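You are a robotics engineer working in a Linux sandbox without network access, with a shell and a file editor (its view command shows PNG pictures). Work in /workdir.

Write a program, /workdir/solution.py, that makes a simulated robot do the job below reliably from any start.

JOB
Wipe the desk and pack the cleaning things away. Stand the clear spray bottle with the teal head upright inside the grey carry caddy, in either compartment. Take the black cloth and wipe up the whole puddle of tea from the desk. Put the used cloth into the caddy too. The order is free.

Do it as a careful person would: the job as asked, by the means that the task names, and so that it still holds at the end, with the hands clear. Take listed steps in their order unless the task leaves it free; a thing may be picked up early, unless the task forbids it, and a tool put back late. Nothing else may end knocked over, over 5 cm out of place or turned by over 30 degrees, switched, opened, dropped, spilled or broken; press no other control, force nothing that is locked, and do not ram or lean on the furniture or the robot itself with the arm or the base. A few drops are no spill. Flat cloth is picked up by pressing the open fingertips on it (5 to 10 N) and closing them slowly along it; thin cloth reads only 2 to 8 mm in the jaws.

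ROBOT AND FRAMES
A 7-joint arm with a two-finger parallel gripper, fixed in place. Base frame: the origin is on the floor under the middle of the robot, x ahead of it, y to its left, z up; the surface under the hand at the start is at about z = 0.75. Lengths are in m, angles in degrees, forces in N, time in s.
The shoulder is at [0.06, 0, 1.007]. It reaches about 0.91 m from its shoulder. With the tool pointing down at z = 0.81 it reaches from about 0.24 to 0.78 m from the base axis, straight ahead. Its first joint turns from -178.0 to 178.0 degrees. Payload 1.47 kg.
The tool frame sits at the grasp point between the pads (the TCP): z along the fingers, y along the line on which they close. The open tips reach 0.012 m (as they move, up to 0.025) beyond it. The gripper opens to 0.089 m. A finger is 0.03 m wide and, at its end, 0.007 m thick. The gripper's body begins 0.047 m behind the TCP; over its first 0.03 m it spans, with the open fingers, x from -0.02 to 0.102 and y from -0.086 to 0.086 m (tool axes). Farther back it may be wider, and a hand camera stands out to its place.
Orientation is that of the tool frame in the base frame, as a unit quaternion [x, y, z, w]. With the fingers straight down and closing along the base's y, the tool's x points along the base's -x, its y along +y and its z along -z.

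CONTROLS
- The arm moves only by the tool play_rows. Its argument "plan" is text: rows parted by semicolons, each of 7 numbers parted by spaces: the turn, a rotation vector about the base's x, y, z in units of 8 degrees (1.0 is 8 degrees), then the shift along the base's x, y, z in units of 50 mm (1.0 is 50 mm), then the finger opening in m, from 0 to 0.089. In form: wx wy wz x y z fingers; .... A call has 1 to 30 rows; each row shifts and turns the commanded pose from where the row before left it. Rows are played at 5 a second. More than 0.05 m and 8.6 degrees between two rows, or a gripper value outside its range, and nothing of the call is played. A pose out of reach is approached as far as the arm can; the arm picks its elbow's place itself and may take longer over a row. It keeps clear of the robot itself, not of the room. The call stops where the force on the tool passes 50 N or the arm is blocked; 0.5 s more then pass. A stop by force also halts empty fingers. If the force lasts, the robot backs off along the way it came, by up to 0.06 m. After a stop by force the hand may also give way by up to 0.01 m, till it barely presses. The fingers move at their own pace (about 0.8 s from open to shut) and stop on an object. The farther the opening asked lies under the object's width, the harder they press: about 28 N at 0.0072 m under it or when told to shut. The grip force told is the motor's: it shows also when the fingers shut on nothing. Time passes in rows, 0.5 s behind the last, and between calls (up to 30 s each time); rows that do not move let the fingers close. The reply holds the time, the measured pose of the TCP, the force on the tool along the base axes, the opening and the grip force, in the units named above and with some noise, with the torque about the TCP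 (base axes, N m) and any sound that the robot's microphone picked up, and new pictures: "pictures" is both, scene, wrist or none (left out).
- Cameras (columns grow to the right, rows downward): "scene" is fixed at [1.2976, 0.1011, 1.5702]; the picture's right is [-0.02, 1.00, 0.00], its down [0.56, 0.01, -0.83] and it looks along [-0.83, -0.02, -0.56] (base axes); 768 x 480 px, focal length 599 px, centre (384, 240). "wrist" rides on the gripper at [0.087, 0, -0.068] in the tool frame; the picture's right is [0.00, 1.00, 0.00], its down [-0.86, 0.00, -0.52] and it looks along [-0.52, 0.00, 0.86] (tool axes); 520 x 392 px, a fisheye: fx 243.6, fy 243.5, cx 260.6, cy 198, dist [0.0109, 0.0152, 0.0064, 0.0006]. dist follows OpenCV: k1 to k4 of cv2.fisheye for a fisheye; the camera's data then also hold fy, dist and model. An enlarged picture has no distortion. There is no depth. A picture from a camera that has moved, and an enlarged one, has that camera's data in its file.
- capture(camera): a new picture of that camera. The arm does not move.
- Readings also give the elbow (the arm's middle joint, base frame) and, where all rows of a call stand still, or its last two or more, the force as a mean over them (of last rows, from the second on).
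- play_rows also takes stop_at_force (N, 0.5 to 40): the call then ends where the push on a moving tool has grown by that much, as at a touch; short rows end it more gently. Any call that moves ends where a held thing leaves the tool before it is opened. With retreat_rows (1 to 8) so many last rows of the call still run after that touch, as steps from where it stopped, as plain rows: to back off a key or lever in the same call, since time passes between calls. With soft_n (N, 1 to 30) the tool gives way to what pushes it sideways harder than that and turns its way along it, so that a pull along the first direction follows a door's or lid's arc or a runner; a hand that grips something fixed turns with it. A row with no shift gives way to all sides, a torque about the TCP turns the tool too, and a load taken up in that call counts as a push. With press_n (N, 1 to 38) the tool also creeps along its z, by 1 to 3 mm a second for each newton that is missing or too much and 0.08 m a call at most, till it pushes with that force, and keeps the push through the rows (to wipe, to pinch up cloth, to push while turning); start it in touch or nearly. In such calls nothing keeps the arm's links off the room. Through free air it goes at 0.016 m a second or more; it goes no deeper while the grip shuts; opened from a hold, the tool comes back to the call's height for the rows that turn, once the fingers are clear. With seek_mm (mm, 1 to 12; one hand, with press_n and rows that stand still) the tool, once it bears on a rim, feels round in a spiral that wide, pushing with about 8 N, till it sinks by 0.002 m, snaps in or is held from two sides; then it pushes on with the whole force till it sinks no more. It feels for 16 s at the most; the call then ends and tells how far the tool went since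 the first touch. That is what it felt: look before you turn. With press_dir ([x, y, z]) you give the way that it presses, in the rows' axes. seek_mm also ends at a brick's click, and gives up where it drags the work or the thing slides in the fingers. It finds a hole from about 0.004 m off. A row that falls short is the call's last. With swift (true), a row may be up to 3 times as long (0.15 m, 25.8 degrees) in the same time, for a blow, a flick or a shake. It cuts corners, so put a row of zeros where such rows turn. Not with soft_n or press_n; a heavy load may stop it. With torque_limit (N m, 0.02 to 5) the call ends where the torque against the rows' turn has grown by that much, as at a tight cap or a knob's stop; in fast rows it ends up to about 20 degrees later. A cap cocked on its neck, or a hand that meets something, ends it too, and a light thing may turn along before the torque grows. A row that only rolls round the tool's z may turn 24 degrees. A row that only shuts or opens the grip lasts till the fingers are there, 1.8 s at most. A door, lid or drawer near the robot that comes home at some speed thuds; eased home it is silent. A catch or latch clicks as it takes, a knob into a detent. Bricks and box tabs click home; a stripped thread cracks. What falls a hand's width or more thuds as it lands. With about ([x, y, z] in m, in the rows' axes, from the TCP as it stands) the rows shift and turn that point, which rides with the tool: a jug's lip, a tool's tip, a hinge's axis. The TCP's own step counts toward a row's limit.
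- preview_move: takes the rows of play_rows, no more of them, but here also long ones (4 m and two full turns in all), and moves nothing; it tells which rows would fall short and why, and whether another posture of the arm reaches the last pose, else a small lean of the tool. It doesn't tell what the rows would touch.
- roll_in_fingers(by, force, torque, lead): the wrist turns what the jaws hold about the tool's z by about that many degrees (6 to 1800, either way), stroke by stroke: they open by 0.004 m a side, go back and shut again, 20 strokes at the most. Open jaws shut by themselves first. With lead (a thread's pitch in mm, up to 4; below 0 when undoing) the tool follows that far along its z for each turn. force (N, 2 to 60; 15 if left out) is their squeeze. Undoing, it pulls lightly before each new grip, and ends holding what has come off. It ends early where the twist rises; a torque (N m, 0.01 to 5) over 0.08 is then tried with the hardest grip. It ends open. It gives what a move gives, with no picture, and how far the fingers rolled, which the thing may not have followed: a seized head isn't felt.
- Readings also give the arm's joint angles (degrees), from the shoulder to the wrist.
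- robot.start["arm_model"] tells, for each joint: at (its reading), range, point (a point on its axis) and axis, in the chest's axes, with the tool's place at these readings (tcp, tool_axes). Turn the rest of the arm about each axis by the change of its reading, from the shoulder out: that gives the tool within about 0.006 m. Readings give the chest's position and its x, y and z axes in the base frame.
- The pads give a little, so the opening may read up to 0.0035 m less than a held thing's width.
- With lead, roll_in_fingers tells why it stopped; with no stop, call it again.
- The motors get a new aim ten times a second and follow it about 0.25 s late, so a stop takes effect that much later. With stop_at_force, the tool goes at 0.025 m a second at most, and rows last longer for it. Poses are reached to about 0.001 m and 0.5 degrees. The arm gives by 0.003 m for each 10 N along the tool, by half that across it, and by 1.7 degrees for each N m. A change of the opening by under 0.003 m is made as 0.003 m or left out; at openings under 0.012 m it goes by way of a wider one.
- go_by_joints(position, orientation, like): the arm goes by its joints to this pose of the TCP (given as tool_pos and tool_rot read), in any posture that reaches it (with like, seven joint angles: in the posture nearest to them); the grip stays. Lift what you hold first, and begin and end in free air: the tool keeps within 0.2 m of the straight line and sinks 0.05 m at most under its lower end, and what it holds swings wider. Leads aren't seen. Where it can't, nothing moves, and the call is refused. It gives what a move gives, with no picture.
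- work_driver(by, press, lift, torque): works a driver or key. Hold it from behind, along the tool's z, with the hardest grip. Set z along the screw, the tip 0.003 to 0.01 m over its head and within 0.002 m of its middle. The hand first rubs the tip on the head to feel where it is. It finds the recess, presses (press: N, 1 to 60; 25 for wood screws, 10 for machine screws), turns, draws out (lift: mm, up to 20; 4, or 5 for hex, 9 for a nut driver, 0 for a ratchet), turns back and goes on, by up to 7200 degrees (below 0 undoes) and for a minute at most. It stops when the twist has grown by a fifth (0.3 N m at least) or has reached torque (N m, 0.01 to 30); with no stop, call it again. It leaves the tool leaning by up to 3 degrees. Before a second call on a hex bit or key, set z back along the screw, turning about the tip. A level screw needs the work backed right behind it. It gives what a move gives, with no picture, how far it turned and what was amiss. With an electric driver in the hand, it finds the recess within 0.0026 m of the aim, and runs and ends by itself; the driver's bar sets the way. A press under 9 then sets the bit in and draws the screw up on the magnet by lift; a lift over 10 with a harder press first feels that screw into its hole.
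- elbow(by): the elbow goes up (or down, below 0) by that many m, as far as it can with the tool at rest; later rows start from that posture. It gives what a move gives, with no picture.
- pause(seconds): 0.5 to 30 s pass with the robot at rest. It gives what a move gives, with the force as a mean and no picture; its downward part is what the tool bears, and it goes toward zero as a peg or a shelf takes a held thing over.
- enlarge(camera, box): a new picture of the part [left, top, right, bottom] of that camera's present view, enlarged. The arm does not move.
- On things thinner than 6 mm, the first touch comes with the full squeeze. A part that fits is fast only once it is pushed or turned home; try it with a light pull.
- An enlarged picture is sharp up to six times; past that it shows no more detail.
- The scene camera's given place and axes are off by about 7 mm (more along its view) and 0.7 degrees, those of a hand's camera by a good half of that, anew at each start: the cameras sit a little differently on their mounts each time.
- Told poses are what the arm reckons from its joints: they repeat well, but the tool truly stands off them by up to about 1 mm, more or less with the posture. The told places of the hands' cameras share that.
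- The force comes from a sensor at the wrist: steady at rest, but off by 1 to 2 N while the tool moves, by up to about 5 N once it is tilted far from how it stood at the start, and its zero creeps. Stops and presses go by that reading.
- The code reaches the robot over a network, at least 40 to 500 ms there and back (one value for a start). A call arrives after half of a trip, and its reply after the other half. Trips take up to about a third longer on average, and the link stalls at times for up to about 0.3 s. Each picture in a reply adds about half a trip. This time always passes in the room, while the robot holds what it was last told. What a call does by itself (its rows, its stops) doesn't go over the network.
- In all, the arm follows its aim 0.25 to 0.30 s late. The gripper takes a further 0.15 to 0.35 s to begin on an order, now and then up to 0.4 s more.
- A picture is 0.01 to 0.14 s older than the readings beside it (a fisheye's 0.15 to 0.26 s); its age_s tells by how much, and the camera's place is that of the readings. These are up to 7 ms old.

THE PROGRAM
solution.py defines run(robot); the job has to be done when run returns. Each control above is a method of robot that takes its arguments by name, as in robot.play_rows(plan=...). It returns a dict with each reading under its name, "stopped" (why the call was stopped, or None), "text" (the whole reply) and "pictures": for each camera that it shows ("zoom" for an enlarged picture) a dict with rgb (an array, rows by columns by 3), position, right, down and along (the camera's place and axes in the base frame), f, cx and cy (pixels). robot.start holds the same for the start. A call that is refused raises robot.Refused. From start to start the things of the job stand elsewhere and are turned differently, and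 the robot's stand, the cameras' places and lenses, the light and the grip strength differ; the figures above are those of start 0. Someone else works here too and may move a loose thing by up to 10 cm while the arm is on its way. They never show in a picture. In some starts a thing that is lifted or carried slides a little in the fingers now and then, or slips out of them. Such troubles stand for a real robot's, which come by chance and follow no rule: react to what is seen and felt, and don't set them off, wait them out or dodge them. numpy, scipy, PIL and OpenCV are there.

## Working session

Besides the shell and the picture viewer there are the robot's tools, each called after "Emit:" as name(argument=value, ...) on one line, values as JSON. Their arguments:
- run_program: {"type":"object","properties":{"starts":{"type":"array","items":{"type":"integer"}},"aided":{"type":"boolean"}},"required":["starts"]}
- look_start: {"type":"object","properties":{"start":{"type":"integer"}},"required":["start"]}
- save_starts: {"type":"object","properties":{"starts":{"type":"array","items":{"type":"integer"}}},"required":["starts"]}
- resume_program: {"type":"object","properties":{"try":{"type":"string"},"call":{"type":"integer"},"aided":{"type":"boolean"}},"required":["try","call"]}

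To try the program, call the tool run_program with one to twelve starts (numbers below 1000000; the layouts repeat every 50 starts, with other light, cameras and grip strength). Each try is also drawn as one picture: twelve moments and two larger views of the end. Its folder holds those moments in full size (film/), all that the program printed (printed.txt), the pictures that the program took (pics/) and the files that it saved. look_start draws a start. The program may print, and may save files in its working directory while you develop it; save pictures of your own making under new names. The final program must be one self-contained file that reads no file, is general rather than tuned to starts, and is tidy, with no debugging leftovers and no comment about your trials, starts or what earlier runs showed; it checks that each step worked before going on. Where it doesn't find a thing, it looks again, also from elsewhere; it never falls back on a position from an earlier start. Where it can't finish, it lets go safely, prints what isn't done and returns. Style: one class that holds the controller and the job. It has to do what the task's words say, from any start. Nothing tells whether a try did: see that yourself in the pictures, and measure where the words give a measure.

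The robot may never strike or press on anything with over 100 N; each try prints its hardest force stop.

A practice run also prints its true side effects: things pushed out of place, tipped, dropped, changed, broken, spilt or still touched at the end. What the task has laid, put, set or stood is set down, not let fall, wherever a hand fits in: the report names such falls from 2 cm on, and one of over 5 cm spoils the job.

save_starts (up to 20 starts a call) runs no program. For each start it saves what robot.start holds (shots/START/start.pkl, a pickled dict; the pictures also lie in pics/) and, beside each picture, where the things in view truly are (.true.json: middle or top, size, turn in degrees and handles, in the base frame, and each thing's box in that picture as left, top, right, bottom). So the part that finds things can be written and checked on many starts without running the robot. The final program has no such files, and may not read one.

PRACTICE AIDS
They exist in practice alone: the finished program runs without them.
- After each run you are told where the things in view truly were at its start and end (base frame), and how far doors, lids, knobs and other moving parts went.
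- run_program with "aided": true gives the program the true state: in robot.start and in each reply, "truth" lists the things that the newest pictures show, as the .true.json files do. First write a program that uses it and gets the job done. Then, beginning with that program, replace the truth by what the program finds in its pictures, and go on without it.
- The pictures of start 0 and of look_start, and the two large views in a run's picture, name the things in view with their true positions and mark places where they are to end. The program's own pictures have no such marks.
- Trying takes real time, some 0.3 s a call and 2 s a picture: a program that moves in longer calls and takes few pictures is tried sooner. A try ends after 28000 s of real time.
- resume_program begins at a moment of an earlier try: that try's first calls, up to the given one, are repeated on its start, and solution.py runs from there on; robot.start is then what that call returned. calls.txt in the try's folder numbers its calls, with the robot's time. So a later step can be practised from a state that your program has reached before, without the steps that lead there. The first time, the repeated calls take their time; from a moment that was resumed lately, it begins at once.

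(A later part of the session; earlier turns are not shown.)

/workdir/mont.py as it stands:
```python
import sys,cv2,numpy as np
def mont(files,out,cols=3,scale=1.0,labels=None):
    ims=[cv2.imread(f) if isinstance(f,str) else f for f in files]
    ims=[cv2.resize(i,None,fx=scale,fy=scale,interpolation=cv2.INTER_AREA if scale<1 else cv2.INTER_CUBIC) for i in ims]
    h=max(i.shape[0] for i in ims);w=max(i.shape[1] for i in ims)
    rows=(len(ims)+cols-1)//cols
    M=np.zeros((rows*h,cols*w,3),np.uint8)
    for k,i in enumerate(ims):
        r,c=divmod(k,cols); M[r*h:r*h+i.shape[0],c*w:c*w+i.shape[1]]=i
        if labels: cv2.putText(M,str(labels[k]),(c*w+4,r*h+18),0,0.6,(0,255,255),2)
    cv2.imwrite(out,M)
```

View /workdir/v/b.png

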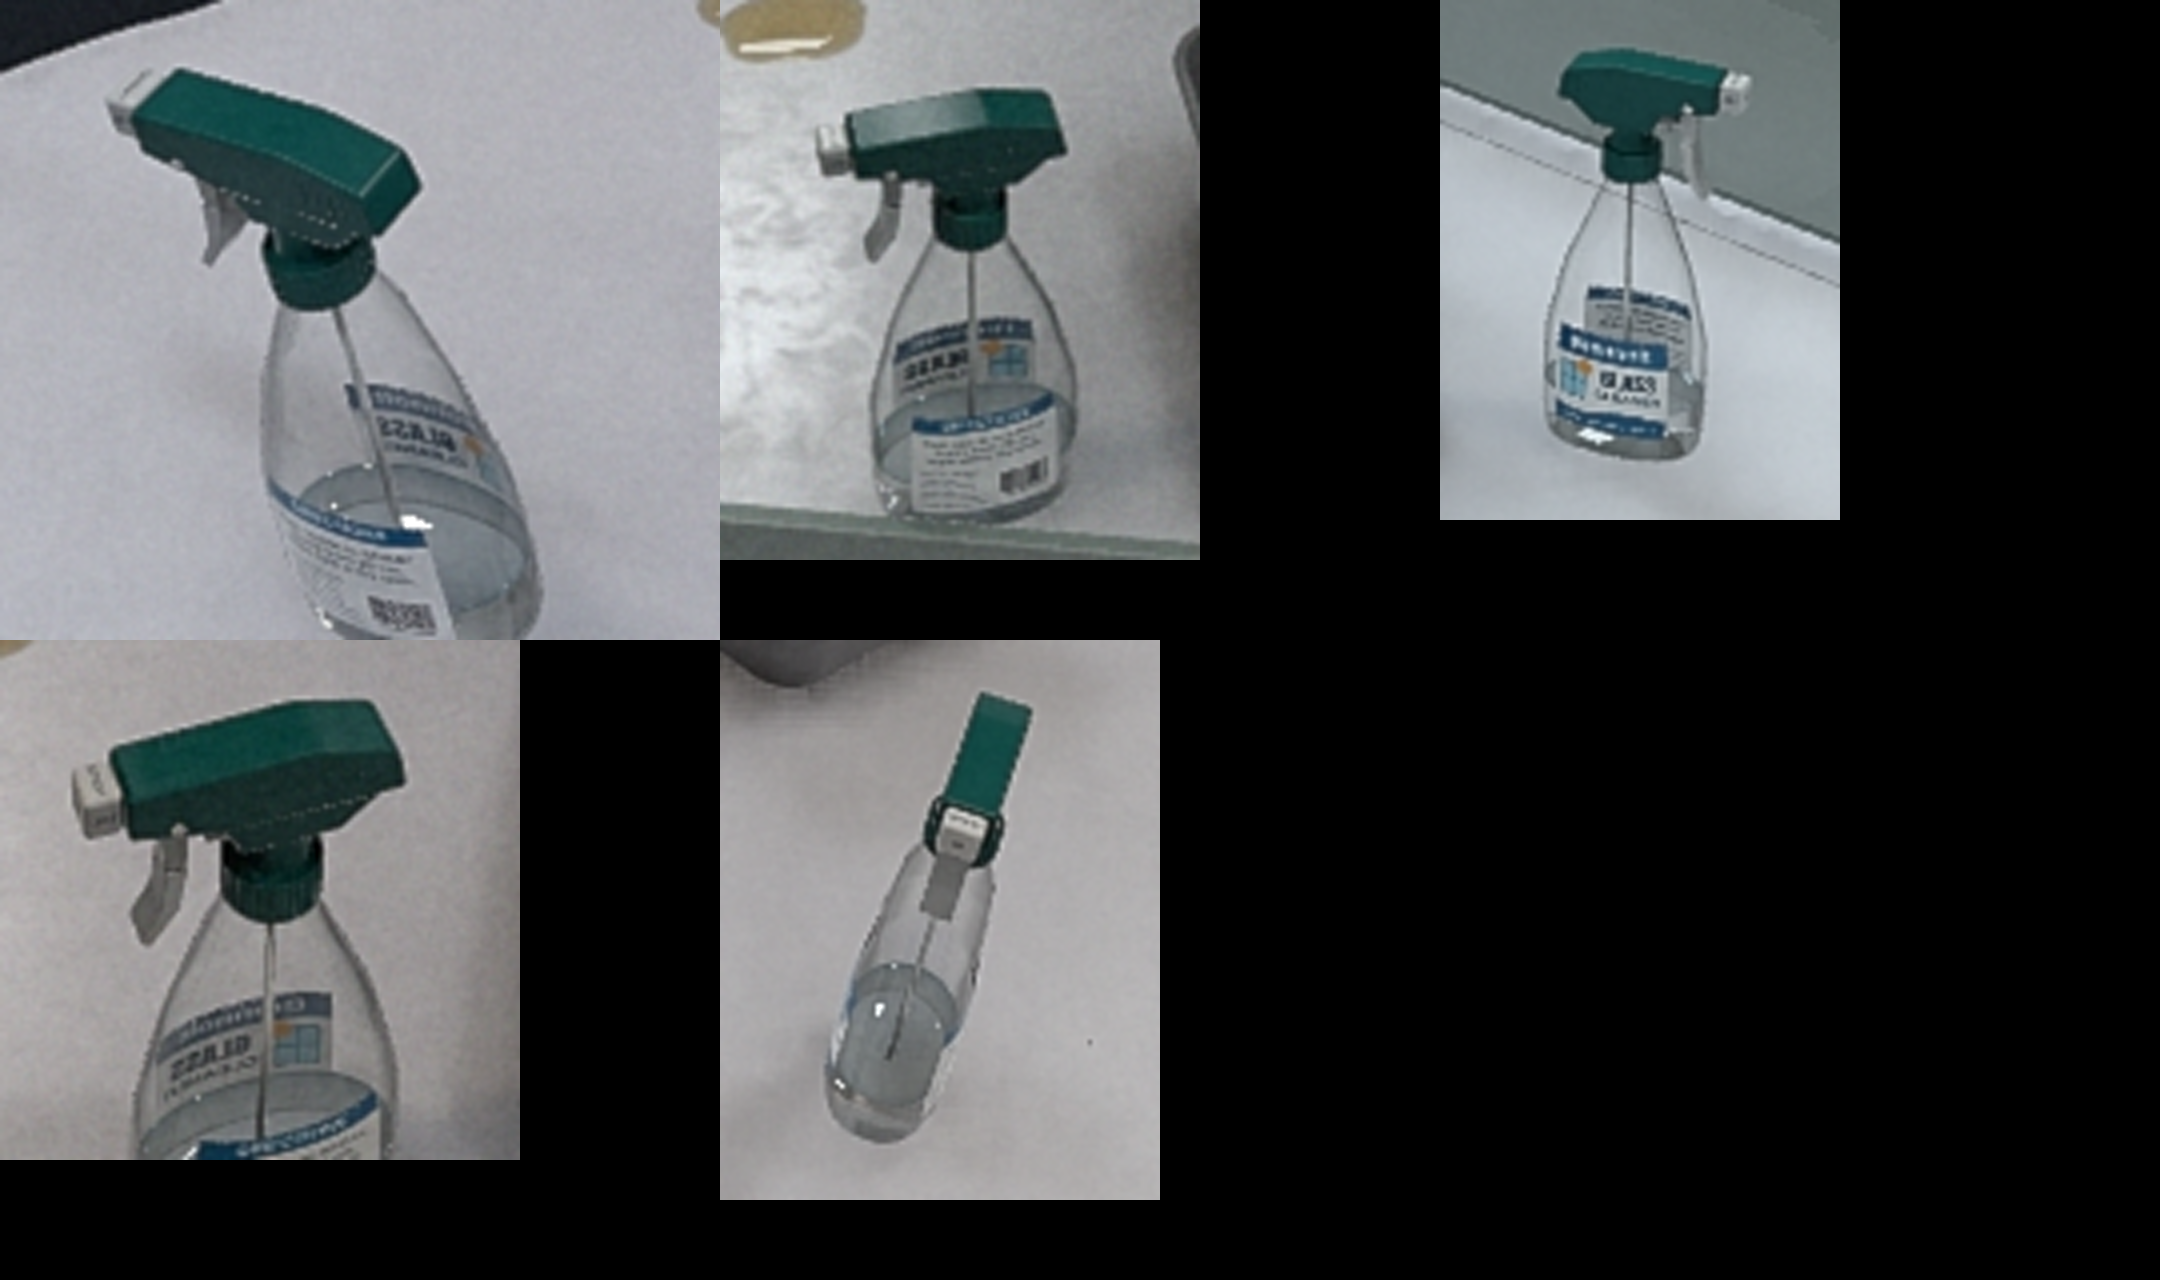

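```bash
cd /workdir; mkdir -p dev; cat > dev/base.py <<'E'
import math, pickle, time
import cv2
import numpy as np
from scipy.spatial.transform import Rotation as Rot
UP=np.array([0,0,1.0])
def unit(v):
    v=np.asarray(v,float); return v/np.linalg.norm(v)
def hd(a): return np.array([math.cos(math.radians(a)),math.sin(math.radians(a)),0.0])
def frame(yaw,tilt=0.0):
    h=hd(yaw); t=math.radians(tilt)
    z=h*math.sin(t)-UP*math.cos(t); x=h*math.cos(t)+UP*math.sin(t)
    return np.column_stack([x,np.cross(z,x),z])
class B:
    def __init__(s,robot):
        s.r=robot; s.last=robot.start; s.grip=min(0.089,robot.start['opening']); s.log=[]
    @property
    def p(s): return np.array(s.last['tool_pos'])
    @property
    def R(s): return Rot.from_quat(s.last['tool_rot']).as_matrix()
    def show(s,tag):
        l=s.last; print(tag,'t',l['t'],'p',l['tool_pos'],'F',l['ft_force'],'T',l['torque'],'o',l['opening'],l['grasp_force'],'q',l['joint angles'],l['stopped'])
    def play(s,rows,**k):
        plan=';'.join(' '.join('%.5f'%v for v in [*(np.degrees(w)/8),*(np.asarray(d)/0.05),g]) for w,d,g in rows)
        s.last=s.r.play_rows(plan=plan,**k); return s.last
    def move(s,p=None,R=None,grip=None,step=0.04,turn=8,hold=0,**k):
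        if grip is not None: s.grip=grip
        d=np.zeros(3) if p is None else np.asarray(p)-s.p
        w=np.zeros(3) if R is None else Rot.from_matrix(R@s.R.T).as_rotvec()
        n=max(1,math.ceil(np.linalg.norm(d)/step),math.ceil(np.degrees(np.linalg.norm(w))/turn))
        rows=[(w/n,d/n,s.grip)]*n+[(np.zeros(3),np.zeros(3),s.grip)]*hold
        for i in range(0,len(rows),30):
            s.play(rows[i:i+30],**k)
            if s.last['stopped']: break
        s.show('move'); return s.last
    def joints(s,p,R,like=None):
        k={} if like is None else dict(like=list(map(float,like)))
        s.last=s.r.go_by_joints(position=list(map(float,p)),orientation=list(map(float,Rot.from_matrix(R).as_quat())),**k); s.show('joints')
    def snap(s,cam='wrist',tag=''):
        l=s.r.capture(camera=cam); s.log.append((tag,l)); pickle.dump(s.log,open('log.pkl','wb')); return l
    def zoom(s,cam,box,tag=''):
        l=s.r.enlarge(camera=cam,box=[int(v) for v in box]); s.log.append((tag,l)); pickle.dump(s.log,open('log.pkl','wb')); return l
def project(c,P):
    d=np.atleast_2d(P)-c['position']; x=d@c['right'];y=d@c['down'];z=d@c['along']
    if c.get('model')=='fisheye':
        r=np.hypot(x,y)+1e-12; th=np.arctan2(r,z); k=c['dist']; t2=th*th
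        s=th*(1+t2*(k[0]+t2*(k[1]+t2*(k[2]+t2*k[3]))))/r
    else: s=1/z
    return np.column_stack([c['cx']+c['f']*x*s,c['cy']+c.get('fy',c['f'])*y*s])
def truth(l,name):
    for t in l.get('truth',[]):
        if t['name']==name: return t
E
cat > dev/e1.py <<'E'
def run(robot):
    b=B(robot)
    print(robot.start['truth'])
    bt=np.array(truth(robot.start,'spray bottle')['centre']); cd=np.array(truth(robot.start,'cleaning caddy')['centre'])
    b.joints([0.45,0,1.22],frame(0,20),like=[0,-10,0,80,0,80,0]); print(b.last['text'])
    print(b.snap('wrist','survey')['text'])
    def view(p,R,target,half,tag):
        b.move(p,R,hold=2)
        l=b.snap('wrist',tag); c=l['pictures']['wrist']; u,v=project(c,target)[0]
        z=b.zoom('wrist',[max(0,u-half),max(0,v-half*.75),min(520,u+half),min(392,v+half*.75)],tag+'z'); print(z['text'])
    view([0.55,0.08,1.1],frame(10,70),[*bt[:2],0.95],60,'a')
    view([0.55,0.05,0.90],frame(19,90),[*bt[:2],0.95],70,'b')
    view([0.60,0.06,0.88],frame(19,100),[*bt[:2],0.95],80,'c')
    b.move([0.55,0.08,1.1],frame(10,70))
    view([0.72,0.11,1.08],frame(10,30),[*bt[:2],0.98],80,'d')
    view([0.55,-0.15,1.05],frame(50,70),[*bt[:2],0.95],60,'e')
    view([0.50,0.32,1.2],frame(30,25),[*cd[:2],0.85],160,'f')
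    view([0.45,-0.3,1.1],frame(-30,25),[0.52,-0.33,0.75],160,'g')
E
cat dev/base.py dev/e1.py > solution.py
```

```text
(no output)
```

Emit:
run_program(starts=[0], aided=true)

```text
start 0: the program ran to its end; ended at 30 s after 24 calls; force stops 0; side effects: none; picture: runs/003_start0/film.png
truly, at the start (base frame, m): spray bottle middle [0.764, 0.119, 0.85], turned -71.0 degrees; cleaning caddy middle [0.606, 0.389, 0.855], turned -12.0 degrees; cloth middle [0.521, -0.335, 0.752], its own corners [[0.391, -0.14, 0.751], [0.44, -0.154, 0.751], [0.745, -0.36, 0.751], [0.731, -0.278, 0.751]], 54% lying open
truly, at the end (base frame, m): spray bottle middle [0.764, 0.119, 0.85], turned -71.0 degrees; cleaning caddy middle [0.606, 0.389, 0.855], turned -12.0 degrees; cloth middle [0.521, -0.335, 0.752], its own corners [[0.391, -0.14, 0.751], [0.44, -0.154, 0.751], [0.745, -0.36, 0.751], [0.731, -0.278, 0.751]], 54% lying open
truly, parts that move: spray nozzle turns from 0 (shut) to 90 (open) degrees: 0 at the start, 0 to 0 on the way, 0 at the end; spray trigger turns from 0 (shut) to 19 (open) degrees: -0 at the start, -0 to -0 on the way, -0 at the end
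12.0, 'tilt': 0, 'foot_top_z': [0.75, 0.96], 'handles': [[0.606, 0.389, 0.948]]}, {'name': 'cloth', 'centre': [0.521, -0.335, 0.752], 'corners': [[0.731, -0.278, 0.751], [0.391, -0.14, 0.751], [0.303, -0.347, 0.76], [0.631, -0.527, 0.752]], 'top_z': 0.762, 'own_corners': [[0.391, -0.14, 0.751], [0.44, -0.154, 0.751], [0.745, -0.36, 0.751], [0.731, -0.278, 0.751]], 'lies_open': 0.54}]
joints t 3.2 p [0.4503, -0.0, 1.2201] F [0.7, 0.2, -0.3] T [-0.02, 0.07, -0.01] o 0.0888 0.1 q [26.2, -29.5, -16.8, 107.5, -11.7, 81.1, 9.9] None
t: 3.2
tool_pos: [0.4503, -0.0, 1.2201]
tool_rot: [0.985, 0.0, 0.174, 0.0]
ft_force: [0.7, 0.2, -0.3]
torque: [-0.02, 0.07, -0.01]
opening: 0.0888
grasp_force: 0.1
joint angles: [26.2, -29.5, -16.8, 107.5, -11.7, 81.1, 9.9]
elbow: [-0.023, -0.0581, 1.2869]
chest position: [0.0001, -0.0, 1.0071]
chest axes: [[1.0, 0.0, 0.0], [0.0, 1.0, 0.0], [0.0, 0.0, 1.0]]
taken
move t 6.1 p [0.5496, 0.0803, 1.0992] F [0.6, -0.1, -0.6] T [0.01, -0.06, 0.02] o 0.0888 0.0 q [-8.2, -21.8, 9.2, 155.3, -23.9, -26.0, 21.7] None
4.13 times; it has an f, cx and cy of its own
move t 9.0 p [0.5497, 0.0493, 0.9002] F [0.9, 0.3, -1.1] T [0.06, -0.15, 0.0] o 0.0888 0.1 q [-24.8, 47.2, 18.4, 147.2, -30.3, -94.2, -18.1] None
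3.12 times; it has an f, cx and cy of its own
move t 10.8 p [0.5689, 0.0515, 0.8926] F [0.6, 0.4, -1.0] T [0.05, -0.15, -0.04] o 0.0888 0.0 q [-27.7, 53.6, 22.6, 141.2, -32.0, -94.3, -22.3] stopped in row 3: the arm was blocked (forearm on something outside); the commanded pose is now the measured one
2.70 times; it has an f, cx and cy of its own
move t 13.5 p [0.5499, 0.0806, 1.1006] F [0.8, 0.0, -0.8] T [0.01, -0.08, 0.02] o 0.0888 0.1 q [-25.2, -22.9, 21.0, 153.3, -38.4, -28.8, 36.9] None
move t 16.1 p [0.7196, 0.11, 1.0796] F [0.6, -0.2, -0.8] T [0.04, 0.02, 0.02] o 0.0888 0.1 q [53.4, 23.7, -54.2, 89.3, 27.9, 47.9, -16.6] None
3.05 times; it has an f, cx and cy of its own
move t 19.5 p [0.5501, -0.1504, 1.0504] F [0.6, 0.3, -1.3] T [0.13, -0.09, 0.02] o 0.0888 0.0 q [65.1, -21.1, -98.9, 119.3, 56.2, 64.7, -115.0] None
3.77 times; it has an f, cx and cy of its own
move t 23.9 p [0.4996, 0.3209, 1.1994] F [0.7, 0.2, -0.6] T [-0.01, 0.06, 0.02] o 0.0888 0.2 q [15.0, -4.5, 21.0, 92.4, -1.2, 66.8, 6.8] None
1.10 times; it has an f, cx and cy of its own
move t 28.8 p [0.4499, -0.3006, 1.101] F [0.6, 0.1, -0.5] T [-0.05, 0.06, -0.03] o 0.0888 0.1 q [-14.6, -17.3, -21.3, 120.3, -4.7, 51.2, -4.3] None
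1.17 times; it has an f, cx and cy of its own
```

```bash
cd /workdir; ls runs/003_start0 runs/003_start0/pics; python3 -c "
from mont import *
import pickle
L=pickle.load(open('runs/003_start0/log.pkl','rb'))
ims=[];lb=[]
for t,l in L:
    for k,c in l['pictures'].items():
        print(t,k,c['rgb'].shape,c['f'],c['cx'],c['cy'],c.get('model'))
        if k=='zoom' or t=='survey': ims.append(cv2.cvtColor(c['rgb'],cv2.COLOR_RGB2BGR)); lb.append(t)
mont(ims,'v/a.png',3,1,lb)
"
```

```text
runs/003_start0:
calls.txt
film
film.png
log.pkl
pics
printed.txt
solution.py

runs/003_start0/pics:
000_scene.json
000_scene.png
000_wrist.json
000_wrist.png
002_wrist.json
002_wrist.png
005_wrist.json
005_wrist.png
006_zoom.json
006_zoom.png
008_wrist.json
008_wrist.png
009_zoom.json
009_zoom.png
011_wrist.json
011_wrist.png
012_zoom.json
012_zoom.png
016_wrist.json
016_wrist.png
017_zoom.json
017_zoom.png
020_wrist.json
020_wrist.png
021_zoom.json
021_zoom.png
024_wrist.json
024_wrist.png
025_zoom.json
025_zoom.png
027_wrist.json
027_wrist.png
029_zoom.json
029_zoom.png
survey wrist (392, 520, 3) 243.6 260.6 198.0 fisheye
a wrist (392, 520, 3) 243.6 260.6 198.0 fisheye
az zoom (520, 520, 3) 1005.7 262.7 373.6 None
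b wrist (392, 520, 3) 243.6 260.6 198.0 fisheye
bz zoom (520, 520, 3) 760.8 242.6 631.4 None
c wrist (392, 520, 3) 243.6 260.6 198.0 fisheye
cz zoom (520, 520, 3) 658.4 258.4 565.6 None
d wrist (392, 520, 3) 243.6 260.6 198.0 fisheye
dz zoom (520, 520, 3) 742.2 261.9 300.2 None
e wrist (392, 520, 3) 243.6 260.6 198.0 fisheye
ez zoom (520, 520, 3) 919.5 276.2 668.4 None
f wrist (392, 520, 3) 243.6 260.6 198.0 fisheye
fz zoom (520, 520, 3) 267.2 265.7 379.6 None
g wrist (392, 520, 3) 243.6 260.6 198.0 fisheye
gz zoom (520, 520, 3) 285.5 272.2 337.3 None
```

View /workdir/v/a.png

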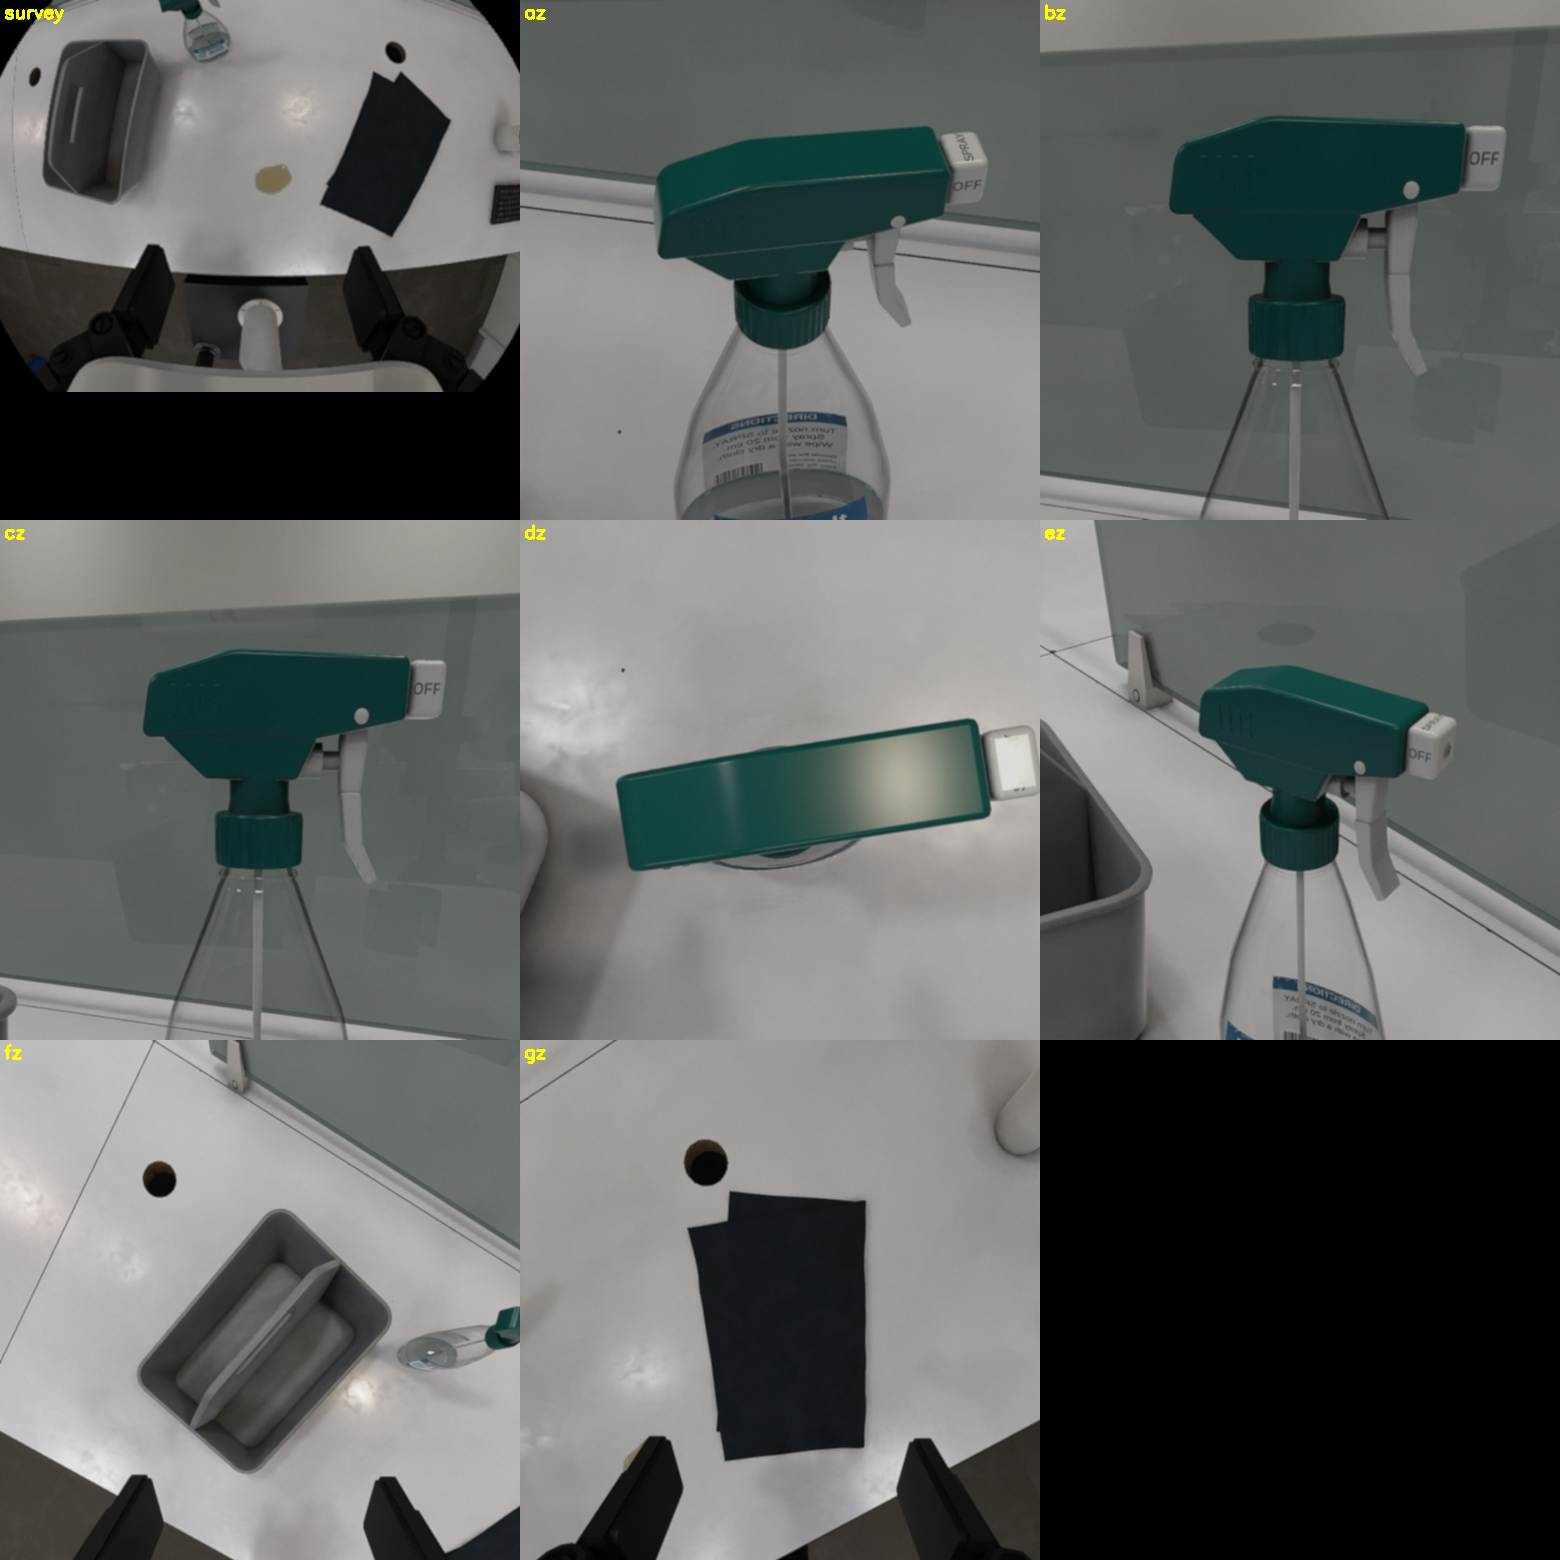

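```bash
cd /workdir; cat > dev/util.py <<'E'
import sys,pickle,json,glob,cv2,numpy as np,math
sys.path.insert(0,'/workdir'); sys.path.insert(0,'/workdir/dev')
from base import *
from mont import mont
def rays(c,uv):
    uv=np.atleast_2d(np.asarray(uv,float)); x=(uv[:,0]-c['cx'])/c['f']; y=(uv[:,1]-c['cy'])/c.get('fy',c['f'])
    if c.get('model')=='fisheye':
        rd=np.hypot(x,y)+1e-12; th=rd.copy(); k=c['dist']
        for _ in range(8):
            t2=th*th; th=rd/(1+t2*(k[0]+t2*(k[1]+t2*(k[2]+t2*k[3]))))
        x,y,z=x/rd*np.sin(th),y/rd*np.sin(th),np.cos(th)
    else: z=np.ones_like(x)
    d=np.outer(x,c['right'])+np.outer(y,c['down'])+np.outer(z,c['along'])
    return d/np.linalg.norm(d,axis=1)[:,None]
def bgr(c): return cv2.cvtColor(c['rgb'],cv2.COLOR_RGB2BGR)
def plane_view(c,o,ex,ey,w,h,res):
    X,Y=np.meshgrid(np.arange(w)*res,np.arange(h)*res)
    P=np.asarray(o)+X.reshape(-1,1)*np.asarray(ex)+Y.reshape(-1,1)*np.asarray(ey)
    uv=project(c,P).astype(np.float32).reshape(h,w,2)
    return cv2.remap(bgr(c),uv[...,0],uv[...,1],cv2.INTER_LINEAR)
def loadpic(stem):
    c=json.load(open(stem+'.json'))
    for k in ('position','right','down','along','dist'):
        if k in c: c[k]=np.array(c[k])
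    c['rgb']=cv2.cvtColor(cv2.imread(stem+'.png'),cv2.COLOR_BGR2RGB); return c
E
cat > /tmp/m.py <<'E'
import sys; sys.path.insert(0,'/workdir/dev')
from util import *
L=dict((t,list(l['pictures'].values())[0]) for t,l in pickle.load(open('runs/003_start0/log.pkl','rb')))
h=hd(-71); n=hd(19); b=np.array([0.764,0.119,0])
ims=[]
for t in ('bz','cz'):
    im=plane_view(L[t],b-0.07*h+UP*1.04,h,-UP,600,600,0.00025)
    for k in range(16):
        cv2.line(im,(0,k*40),(600,k*40),(0,200,255),1); cv2.putText(im,'%.2f'%(1.04-k*.01),(0,k*40),0,.4,(0,255,255))
        cv2.line(im,(k*40,0),(k*40,600),(0,200,255),1); cv2.putText(im,'%d'%(-70+k*10),(k*40,595),0,.4,(0,255,255))
    ims.append(im)
mont(ims,'v/a.png',2)
# head top corners in dz
for z in (1.01,1.015,1.02):
    c=L['dz']; r=rays(c,[[97,258],[110,350],[456,198],[470,296]]); P=c['position']+r*((z-c['position'][2])/r[:,2])[:,None]
    print(z,np.round((P-b)@np.column_stack([h,n]),4).tolist())
cd=np.array([0.606,0.389,0]); ex=hd(-12); ey=hd(78)
ims=[]
for t,z in (('fz',0.88),('survey',0.88),('fz',0.755)):
    im=plane_view(L[t],cd-0.22*ex+0.18*ey+UP*z,ex,-ey,587,480,0.00075)
    for k in range(-4,5):
        x=int((0.22+k*0.045)/0.00075); cv2.line(im,(x,0),(x,480),(0,200,255),1)
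    for k in (-.13,-.1,0,.1,.13):
        y=int((0.18+k)/0.00075); cv2.line(im,(0,y),(600,y),(0,200,255),1)
    ims.append(im)
im=plane_view(L['survey'],cd-0.22*ex+UP*1.0,ex,-UP,587,350,0.00075)
for k in range(13): y=int(k*.02/.00075); cv2.line(im,(0,y),(600,y),(0,200,255),1); cv2.putText(im,'%.2f'%(1.0-k*.02),(0,y),0,.4,(0,255,255))
ims.append(im)
mont(ims,'v/b.png',2)
E
python3 /tmp/m.py
```

```text
1.01 [[-0.0372, 0.0073], [-0.0377, -0.0142], [0.0471, 0.0077], [0.0468, -0.0152]]
1.015 [[-0.0361, 0.007], [-0.0366, -0.014], [0.0457, 0.0074], [0.0454, -0.0149]]
1.02 [[-0.0351, 0.0066], [-0.0356, -0.0137], [0.0443, 0.007], [0.044, -0.0146]]
```

View /workdir/v/a.png

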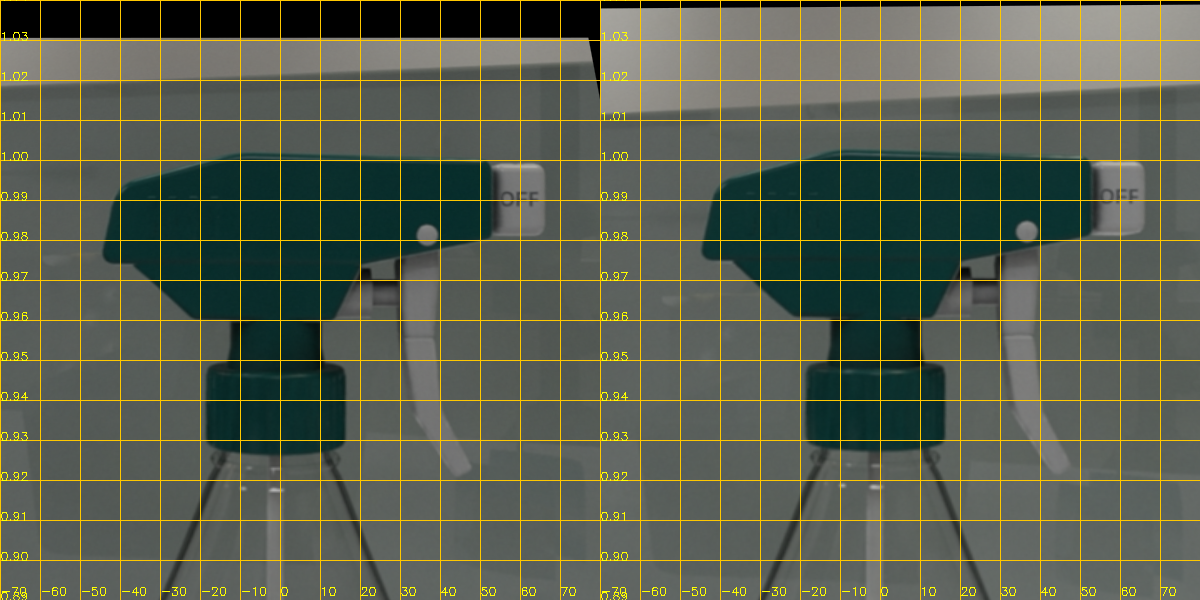

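View /workdir/v/b.png

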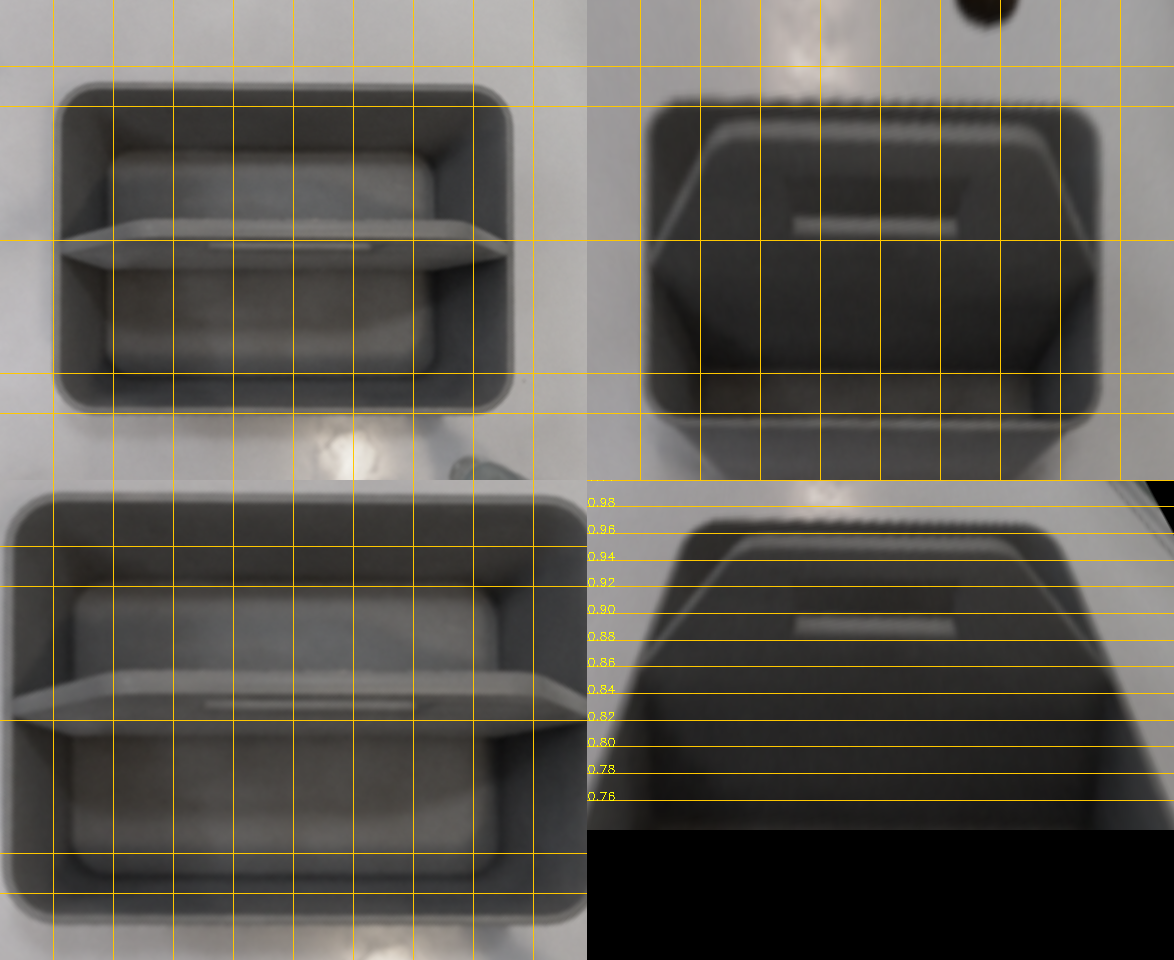

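```bash
cd /workdir; cat > /tmp/m.py <<'E'
import sys; sys.path.insert(0,'/workdir/dev')
from util import *
for i in range(20):
    d=pickle.load(open(f'shots/{i}/start.pkl','rb')); c=d['pictures']['wrist']
    T={t['name']:t for t in json.load(open(f'shots/{i}/pics/000_wrist.true.json'))['things']}
    im=plane_view(c,[0.2,-0.6,0.75],[0,1,0],[1,0,0],500,300,0.002)
    lab=cv2.cvtColor(im,cv2.COLOR_BGR2LAB).astype(int); m=(lab[...,2]-np.median(lab[...,2])>12).astype(np.uint8)
    n,l,st,ce=cv2.connectedComponentsWithStats(m); k=1+np.argmax(st[1:,4])
    p=np.array([0.2+ce[k][1]*.002,-0.6+ce[k][0]*.002])
    print(i,p.round(3),(p-T['cloth']['centre'][:2]).round(3),st[k,2:4]*2,st[k,4]*4, 'caddy',(np.array(T['cleaning caddy']['centre'][:2])-p).round(3))
E
python3 /tmp/m.py
cat > dev/e2.py <<'E'
def run(robot):
    b=B(robot); Z=np.zeros(3)
    bt=np.array(truth(robot.start,'spray bottle')['centre']); C=truth(robot.start,'cleaning caddy'); cd=np.array(C['centre'])
    cl=np.array(truth(robot.start,'cloth')['centre']); pud=np.array([cl[0]-0.072,cl[1]+0.30,0.75])
    b.joints([0.45,0,1.22],frame(0,20),like=[0,-10,0,80,0,80,0])
    def both(tag):
        b.snap('scene',tag); l=b.snap('wrist',tag); print(tag,l.get('truth'))
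    # cloth
    b.move([cl[0],cl[1],0.80],frame(-22))
    b.move([cl[0],cl[1],0.755],stop_at_force=4)
    b.play([(Z,Z,0.089)]*4,press_n=7); b.show('press')
    b.play([(Z,Z,g) for g in np.linspace(0.085,0,20)]+[(Z,Z,0)]*3,press_n=7); b.grip=0; b.show('pinch')
    both('pinched')
    b.move(b.p+[0,0,0.15],step=0.02,hold=3); both('lift1')
    b.move(b.p+[0,0,0.25],step=0.02,hold=3); both('lift2')
    b.move([pud[0],pud[1],b.p[2]],step=0.02,hold=5)
    b.move([pud[0],pud[1],0.82],step=0.02); both('low')
    b.move([pud[0],pud[1],0.76],stop_at_force=4)
    rows=[]; prev=np.zeros(3)
    for k in range(30):
        a=k*2*math.pi/12; q=min(0.035,0.005*k)*np.array([math.cos(a),math.sin(a),0]); rows.append((Z,q-prev,0)); prev=q
    b.play(rows,press_n=6); b.show('wiped'); print(b.last['text']); both('wiped')
    b.move(b.p+[0,0,0.38],step=0.02,hold=3); both('lift3')
    ey=hd(C['yaw']+90); 
    tgt=cd+ey*0.062*(1 if ey[1]>0 else -1)
    b.move([tgt[0],tgt[1],1.28],step=0.03,hold=5); both('over')
    b.move([tgt[0],tgt[1],1.0],step=0.015,hold=3); both('in')
    b.move(grip=0.06,hold=5); b.move(b.p+[0,0,0.2]); both('released')
E
cat dev/base.py dev/e2.py > solution.py
```

```text
0 [ 0.454 -0.024] [-0.067  0.311] [72 60] 3280 caddy [0.152 0.413]
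1 [ 0.498 -0.084] [-0.073  0.302] [80 64] 3748 caddy [-0.014  0.4  ]
2 [ 0.499 -0.133] [-0.072  0.302] [74 62] 3496 caddy [-0.057  0.469]
3 [ 0.452 -0.075] [-0.069  0.311] [72 58] 3180 caddy [-0.055  0.389]
4 [ 0.45  -0.022] [-0.071  0.313] [76 62] 3544 caddy [-0.025  0.478]
5 [ 0.441 -0.074] [-0.08   0.312] [78 64] 3768 caddy [-0.036  0.487]
6 [ 0.495 -0.021] [-0.076  0.315] [76 62] 3376 caddy [0.07  0.502]
7 [ 0.494 -0.026] [-0.077  0.309] [80 68] 3840 caddy [-0.007  0.499]
8 [ 0.441 -0.03 ] [-0.08   0.306] [78 64] 3604 caddy [-0.014  0.256]
9 [ 0.446 -0.125] [-0.075  0.31 ] [78 64] 3636 caddy [-0.089  0.45 ]
10 [ 0.503 -0.078] [-0.068  0.308] [76 60] 3484 caddy [-0.062  0.49 ]
11 [ 0.448 -0.076] [-0.073  0.309] [76 60] 3364 caddy [-0.056  0.471]
12 [ 0.447 -0.026] [-0.074  0.31 ] [80 68] 3960 caddy [-0.047  0.33 ]
13 [ 0.443 -0.121] [-0.078  0.315] [74 60] 3224 caddy [0.095 0.369]
14 [ 0.447 -0.074] [-0.074  0.312] [78 62] 3568 caddy [-0.048  0.291]
15 [ 0.449 -0.131] [-0.072  0.305] [78 64] 3740 caddy [-0.084  0.394]
16 [ 0.447 -0.075] [-0.074  0.311] [76 60] 3348 caddy [-0.015  0.547]
17 [ 0.447 -0.029] [-0.074  0.307] [78 62] 3624 caddy [0.18 0.43]
18 [ 0.456 -0.077] [-0.065  0.309] [76 62] 3536 caddy [0.132 0.453]
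19 [ 0.45  -0.079] [-0.071  0.307] [82 66] 3940 caddy [-0.034  0.395]
```

Emit:
run_program(starts=[0], aided=true)

```text
start 0: the program ran to its end; ended at 70 s after 34 calls; force stops 0; side effects: none; picture: runs/004_start0/film.png
truly, at the start (base frame, m): spray bottle middle [0.764, 0.119, 0.85], turned -71.0 degrees; cleaning caddy middle [0.606, 0.389, 0.855], turned -12.0 degrees; cloth middle [0.521, -0.335, 0.752], its own corners [[0.391, -0.14, 0.751], [0.44, -0.154, 0.751], [0.745, -0.36, 0.751], [0.731, -0.278, 0.751]], 54% lying open
truly, at the end (base frame, m): spray bottle middle [0.764, 0.119, 0.85], turned -71.0 degrees; cleaning caddy middle [0.606, 0.389, 0.855], turned -12.0 degrees; cloth middle [0.559, 0.328, 0.779], its own corners [[0.547, 0.38, 0.76], [0.571, 0.341, 0.78], [0.582, 0.385, 0.755], [0.598, 0.368, 0.756]], 13% lying open; spray head middle [0.766, 0.114, 0.884], turned -71.0 degrees; spray trigger middle [0.776, 0.085, 0.96], turned to -0.0 degrees (shut 0.0, open 19.0); spray nozzle middle [0.783, 0.063, 0.995], turned to 0.0 degrees (shut 0.0, open 90.0)
truly, parts that move: spray nozzle turns from 0 (shut) to 90 (open) degrees: 0 at the start, 0 to 0 on the way, 0 at the end; spray trigger turns from 0 (shut) to 19 (open) degrees: -0 at the start, -0 to -0 on the way, -0 at the end
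ning caddy', 'centre': [0.606, 0.389, 0.855], 'size': [0.36, 0.26, 0.21], 'yaw': -12.0, 'tilt': 0, 'foot_top_z': [0.75, 0.96], 'handles': [[0.606, 0.389, 0.948]]}, {'name': 'cloth', 'centre': [0.58, 0.364, 1.001], 'corners': [[0.653, 0.397, 0.958], [0.499, 0.411, 0.961], [0.488, 0.351, 0.936], [0.648, 0.295, 0.934]], 'top_z': 1.093, 'own_corners': [[0.548, 0.404, 0.961], [0.586, 0.38, 0.957], [0.609, 0.378, 0.888], [0.601, 0.385, 0.963]], 'lies_open': 0.12}, {'name': 'spray head', 'centre': [0.766, 0.114, 0.884], 'size': [0.094, 0.034, 0.244], 'yaw': -71.0, 'tilt': 0, 'foot_top_z': [0.762, 1.006]}, {'name': 'spray trigger', 'centre': [0.776, 0.085, 0.96], 'handles': [[0.777, 0.081, 0.946]], 'moves': 'turns', 'axis': [0.95, 0.33, 0.0], 'pivot': [0.776, 0.085, 0.986], 'now': -0.0, 'shut_open': [0.0, 19.0]}, {'name': 'spray nozzle', 'centre': [0.783, 0.063, 0.995], 'handles': [[0.784, 0.062, 0.995]], 'moves': 'turns', 'axis': [0.33, -0.95, 0.0], 'pivot': [0.783, 0.063, 0.995], 'now': 0.0, 'shut_open': [0.0, 90.0]}]
move t 68.5 p [0.5811, 0.3649, 1.0905] F [0.1, 0.1, -0.4] T [-0.01, 0.0, 0.0] o 0.0595 0.1 q [36.3, 49.6, -5.8, 22.4, 4.6, 107.8, 56.0] None
move t 69.4 p [0.5805, 0.3645, 1.0924] F [0.0, 0.2, -0.5] T [-0.03, -0.01, 0.0] o 0.0595 0.1 q [36.3, 49.2, -5.7, 22.8, 4.5, 107.7, 56.0] None
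released [{'name': 'spray bottle', 'centre': [0.764, 0.119, 0.85], 'size': [0.101, 0.06, 0.2], 'yaw': -71.0, 'tilt': 0, 'foot_top_z': [0.75, 0.95]}, {'name': 'cleaning caddy', 'centre': [0.606, 0.389, 0.855], 'size': [0.36, 0.26, 0.21], 'yaw': -12.0, 'tilt': 0, 'foot_top_z': [0.75, 0.96], 'handles': [[0.606, 0.389, 0.948]]}, {'name': 'cloth', 'centre': [0.559, 0.328, 0.779], 'corners': [[0.683, 0.357, 0.764], [0.446, 0.4, 0.766], [0.432, 0.346, 0.761], [0.631, 0.268, 0.779]], 'top_z': 0.832, 'own_corners': [[0.547, 0.38, 0.76], [0.571, 0.341, 0.78], [0.582, 0.385, 0.755], [0.598, 0.368, 0.756]], 'lies_open': 0.13}, {'name': 'spray head', 'centre': [0.766, 0.114, 0.884], 'size': [0.094, 0.034, 0.244], 'yaw': -71.0, 'tilt': 0, 'foot_top_z': [0.762, 1.006]}, {'name': 'spray trigger', 'centre': [0.776, 0.085, 0.96], 'handles': [[0.777, 0.081, 0.946]], 'moves': 'turns', 'axis': [0.95, 0.33, 0.0], 'pivot': [0.776, 0.085, 0.986], 'now': -0.0, 'shut_open': [0.0, 19.0]}, {'name': 'spray nozzle', 'centre': [0.783, 0.063, 0.995], 'handles': [[0.784, 0.062, 0.995]], 'moves': 'turns', 'axis': [0.33, -0.95, 0.0], 'pivot': [0.783, 0.063, 0.995], 'now': 0.0, 'shut_open': [0.0, 90.0]}]
```

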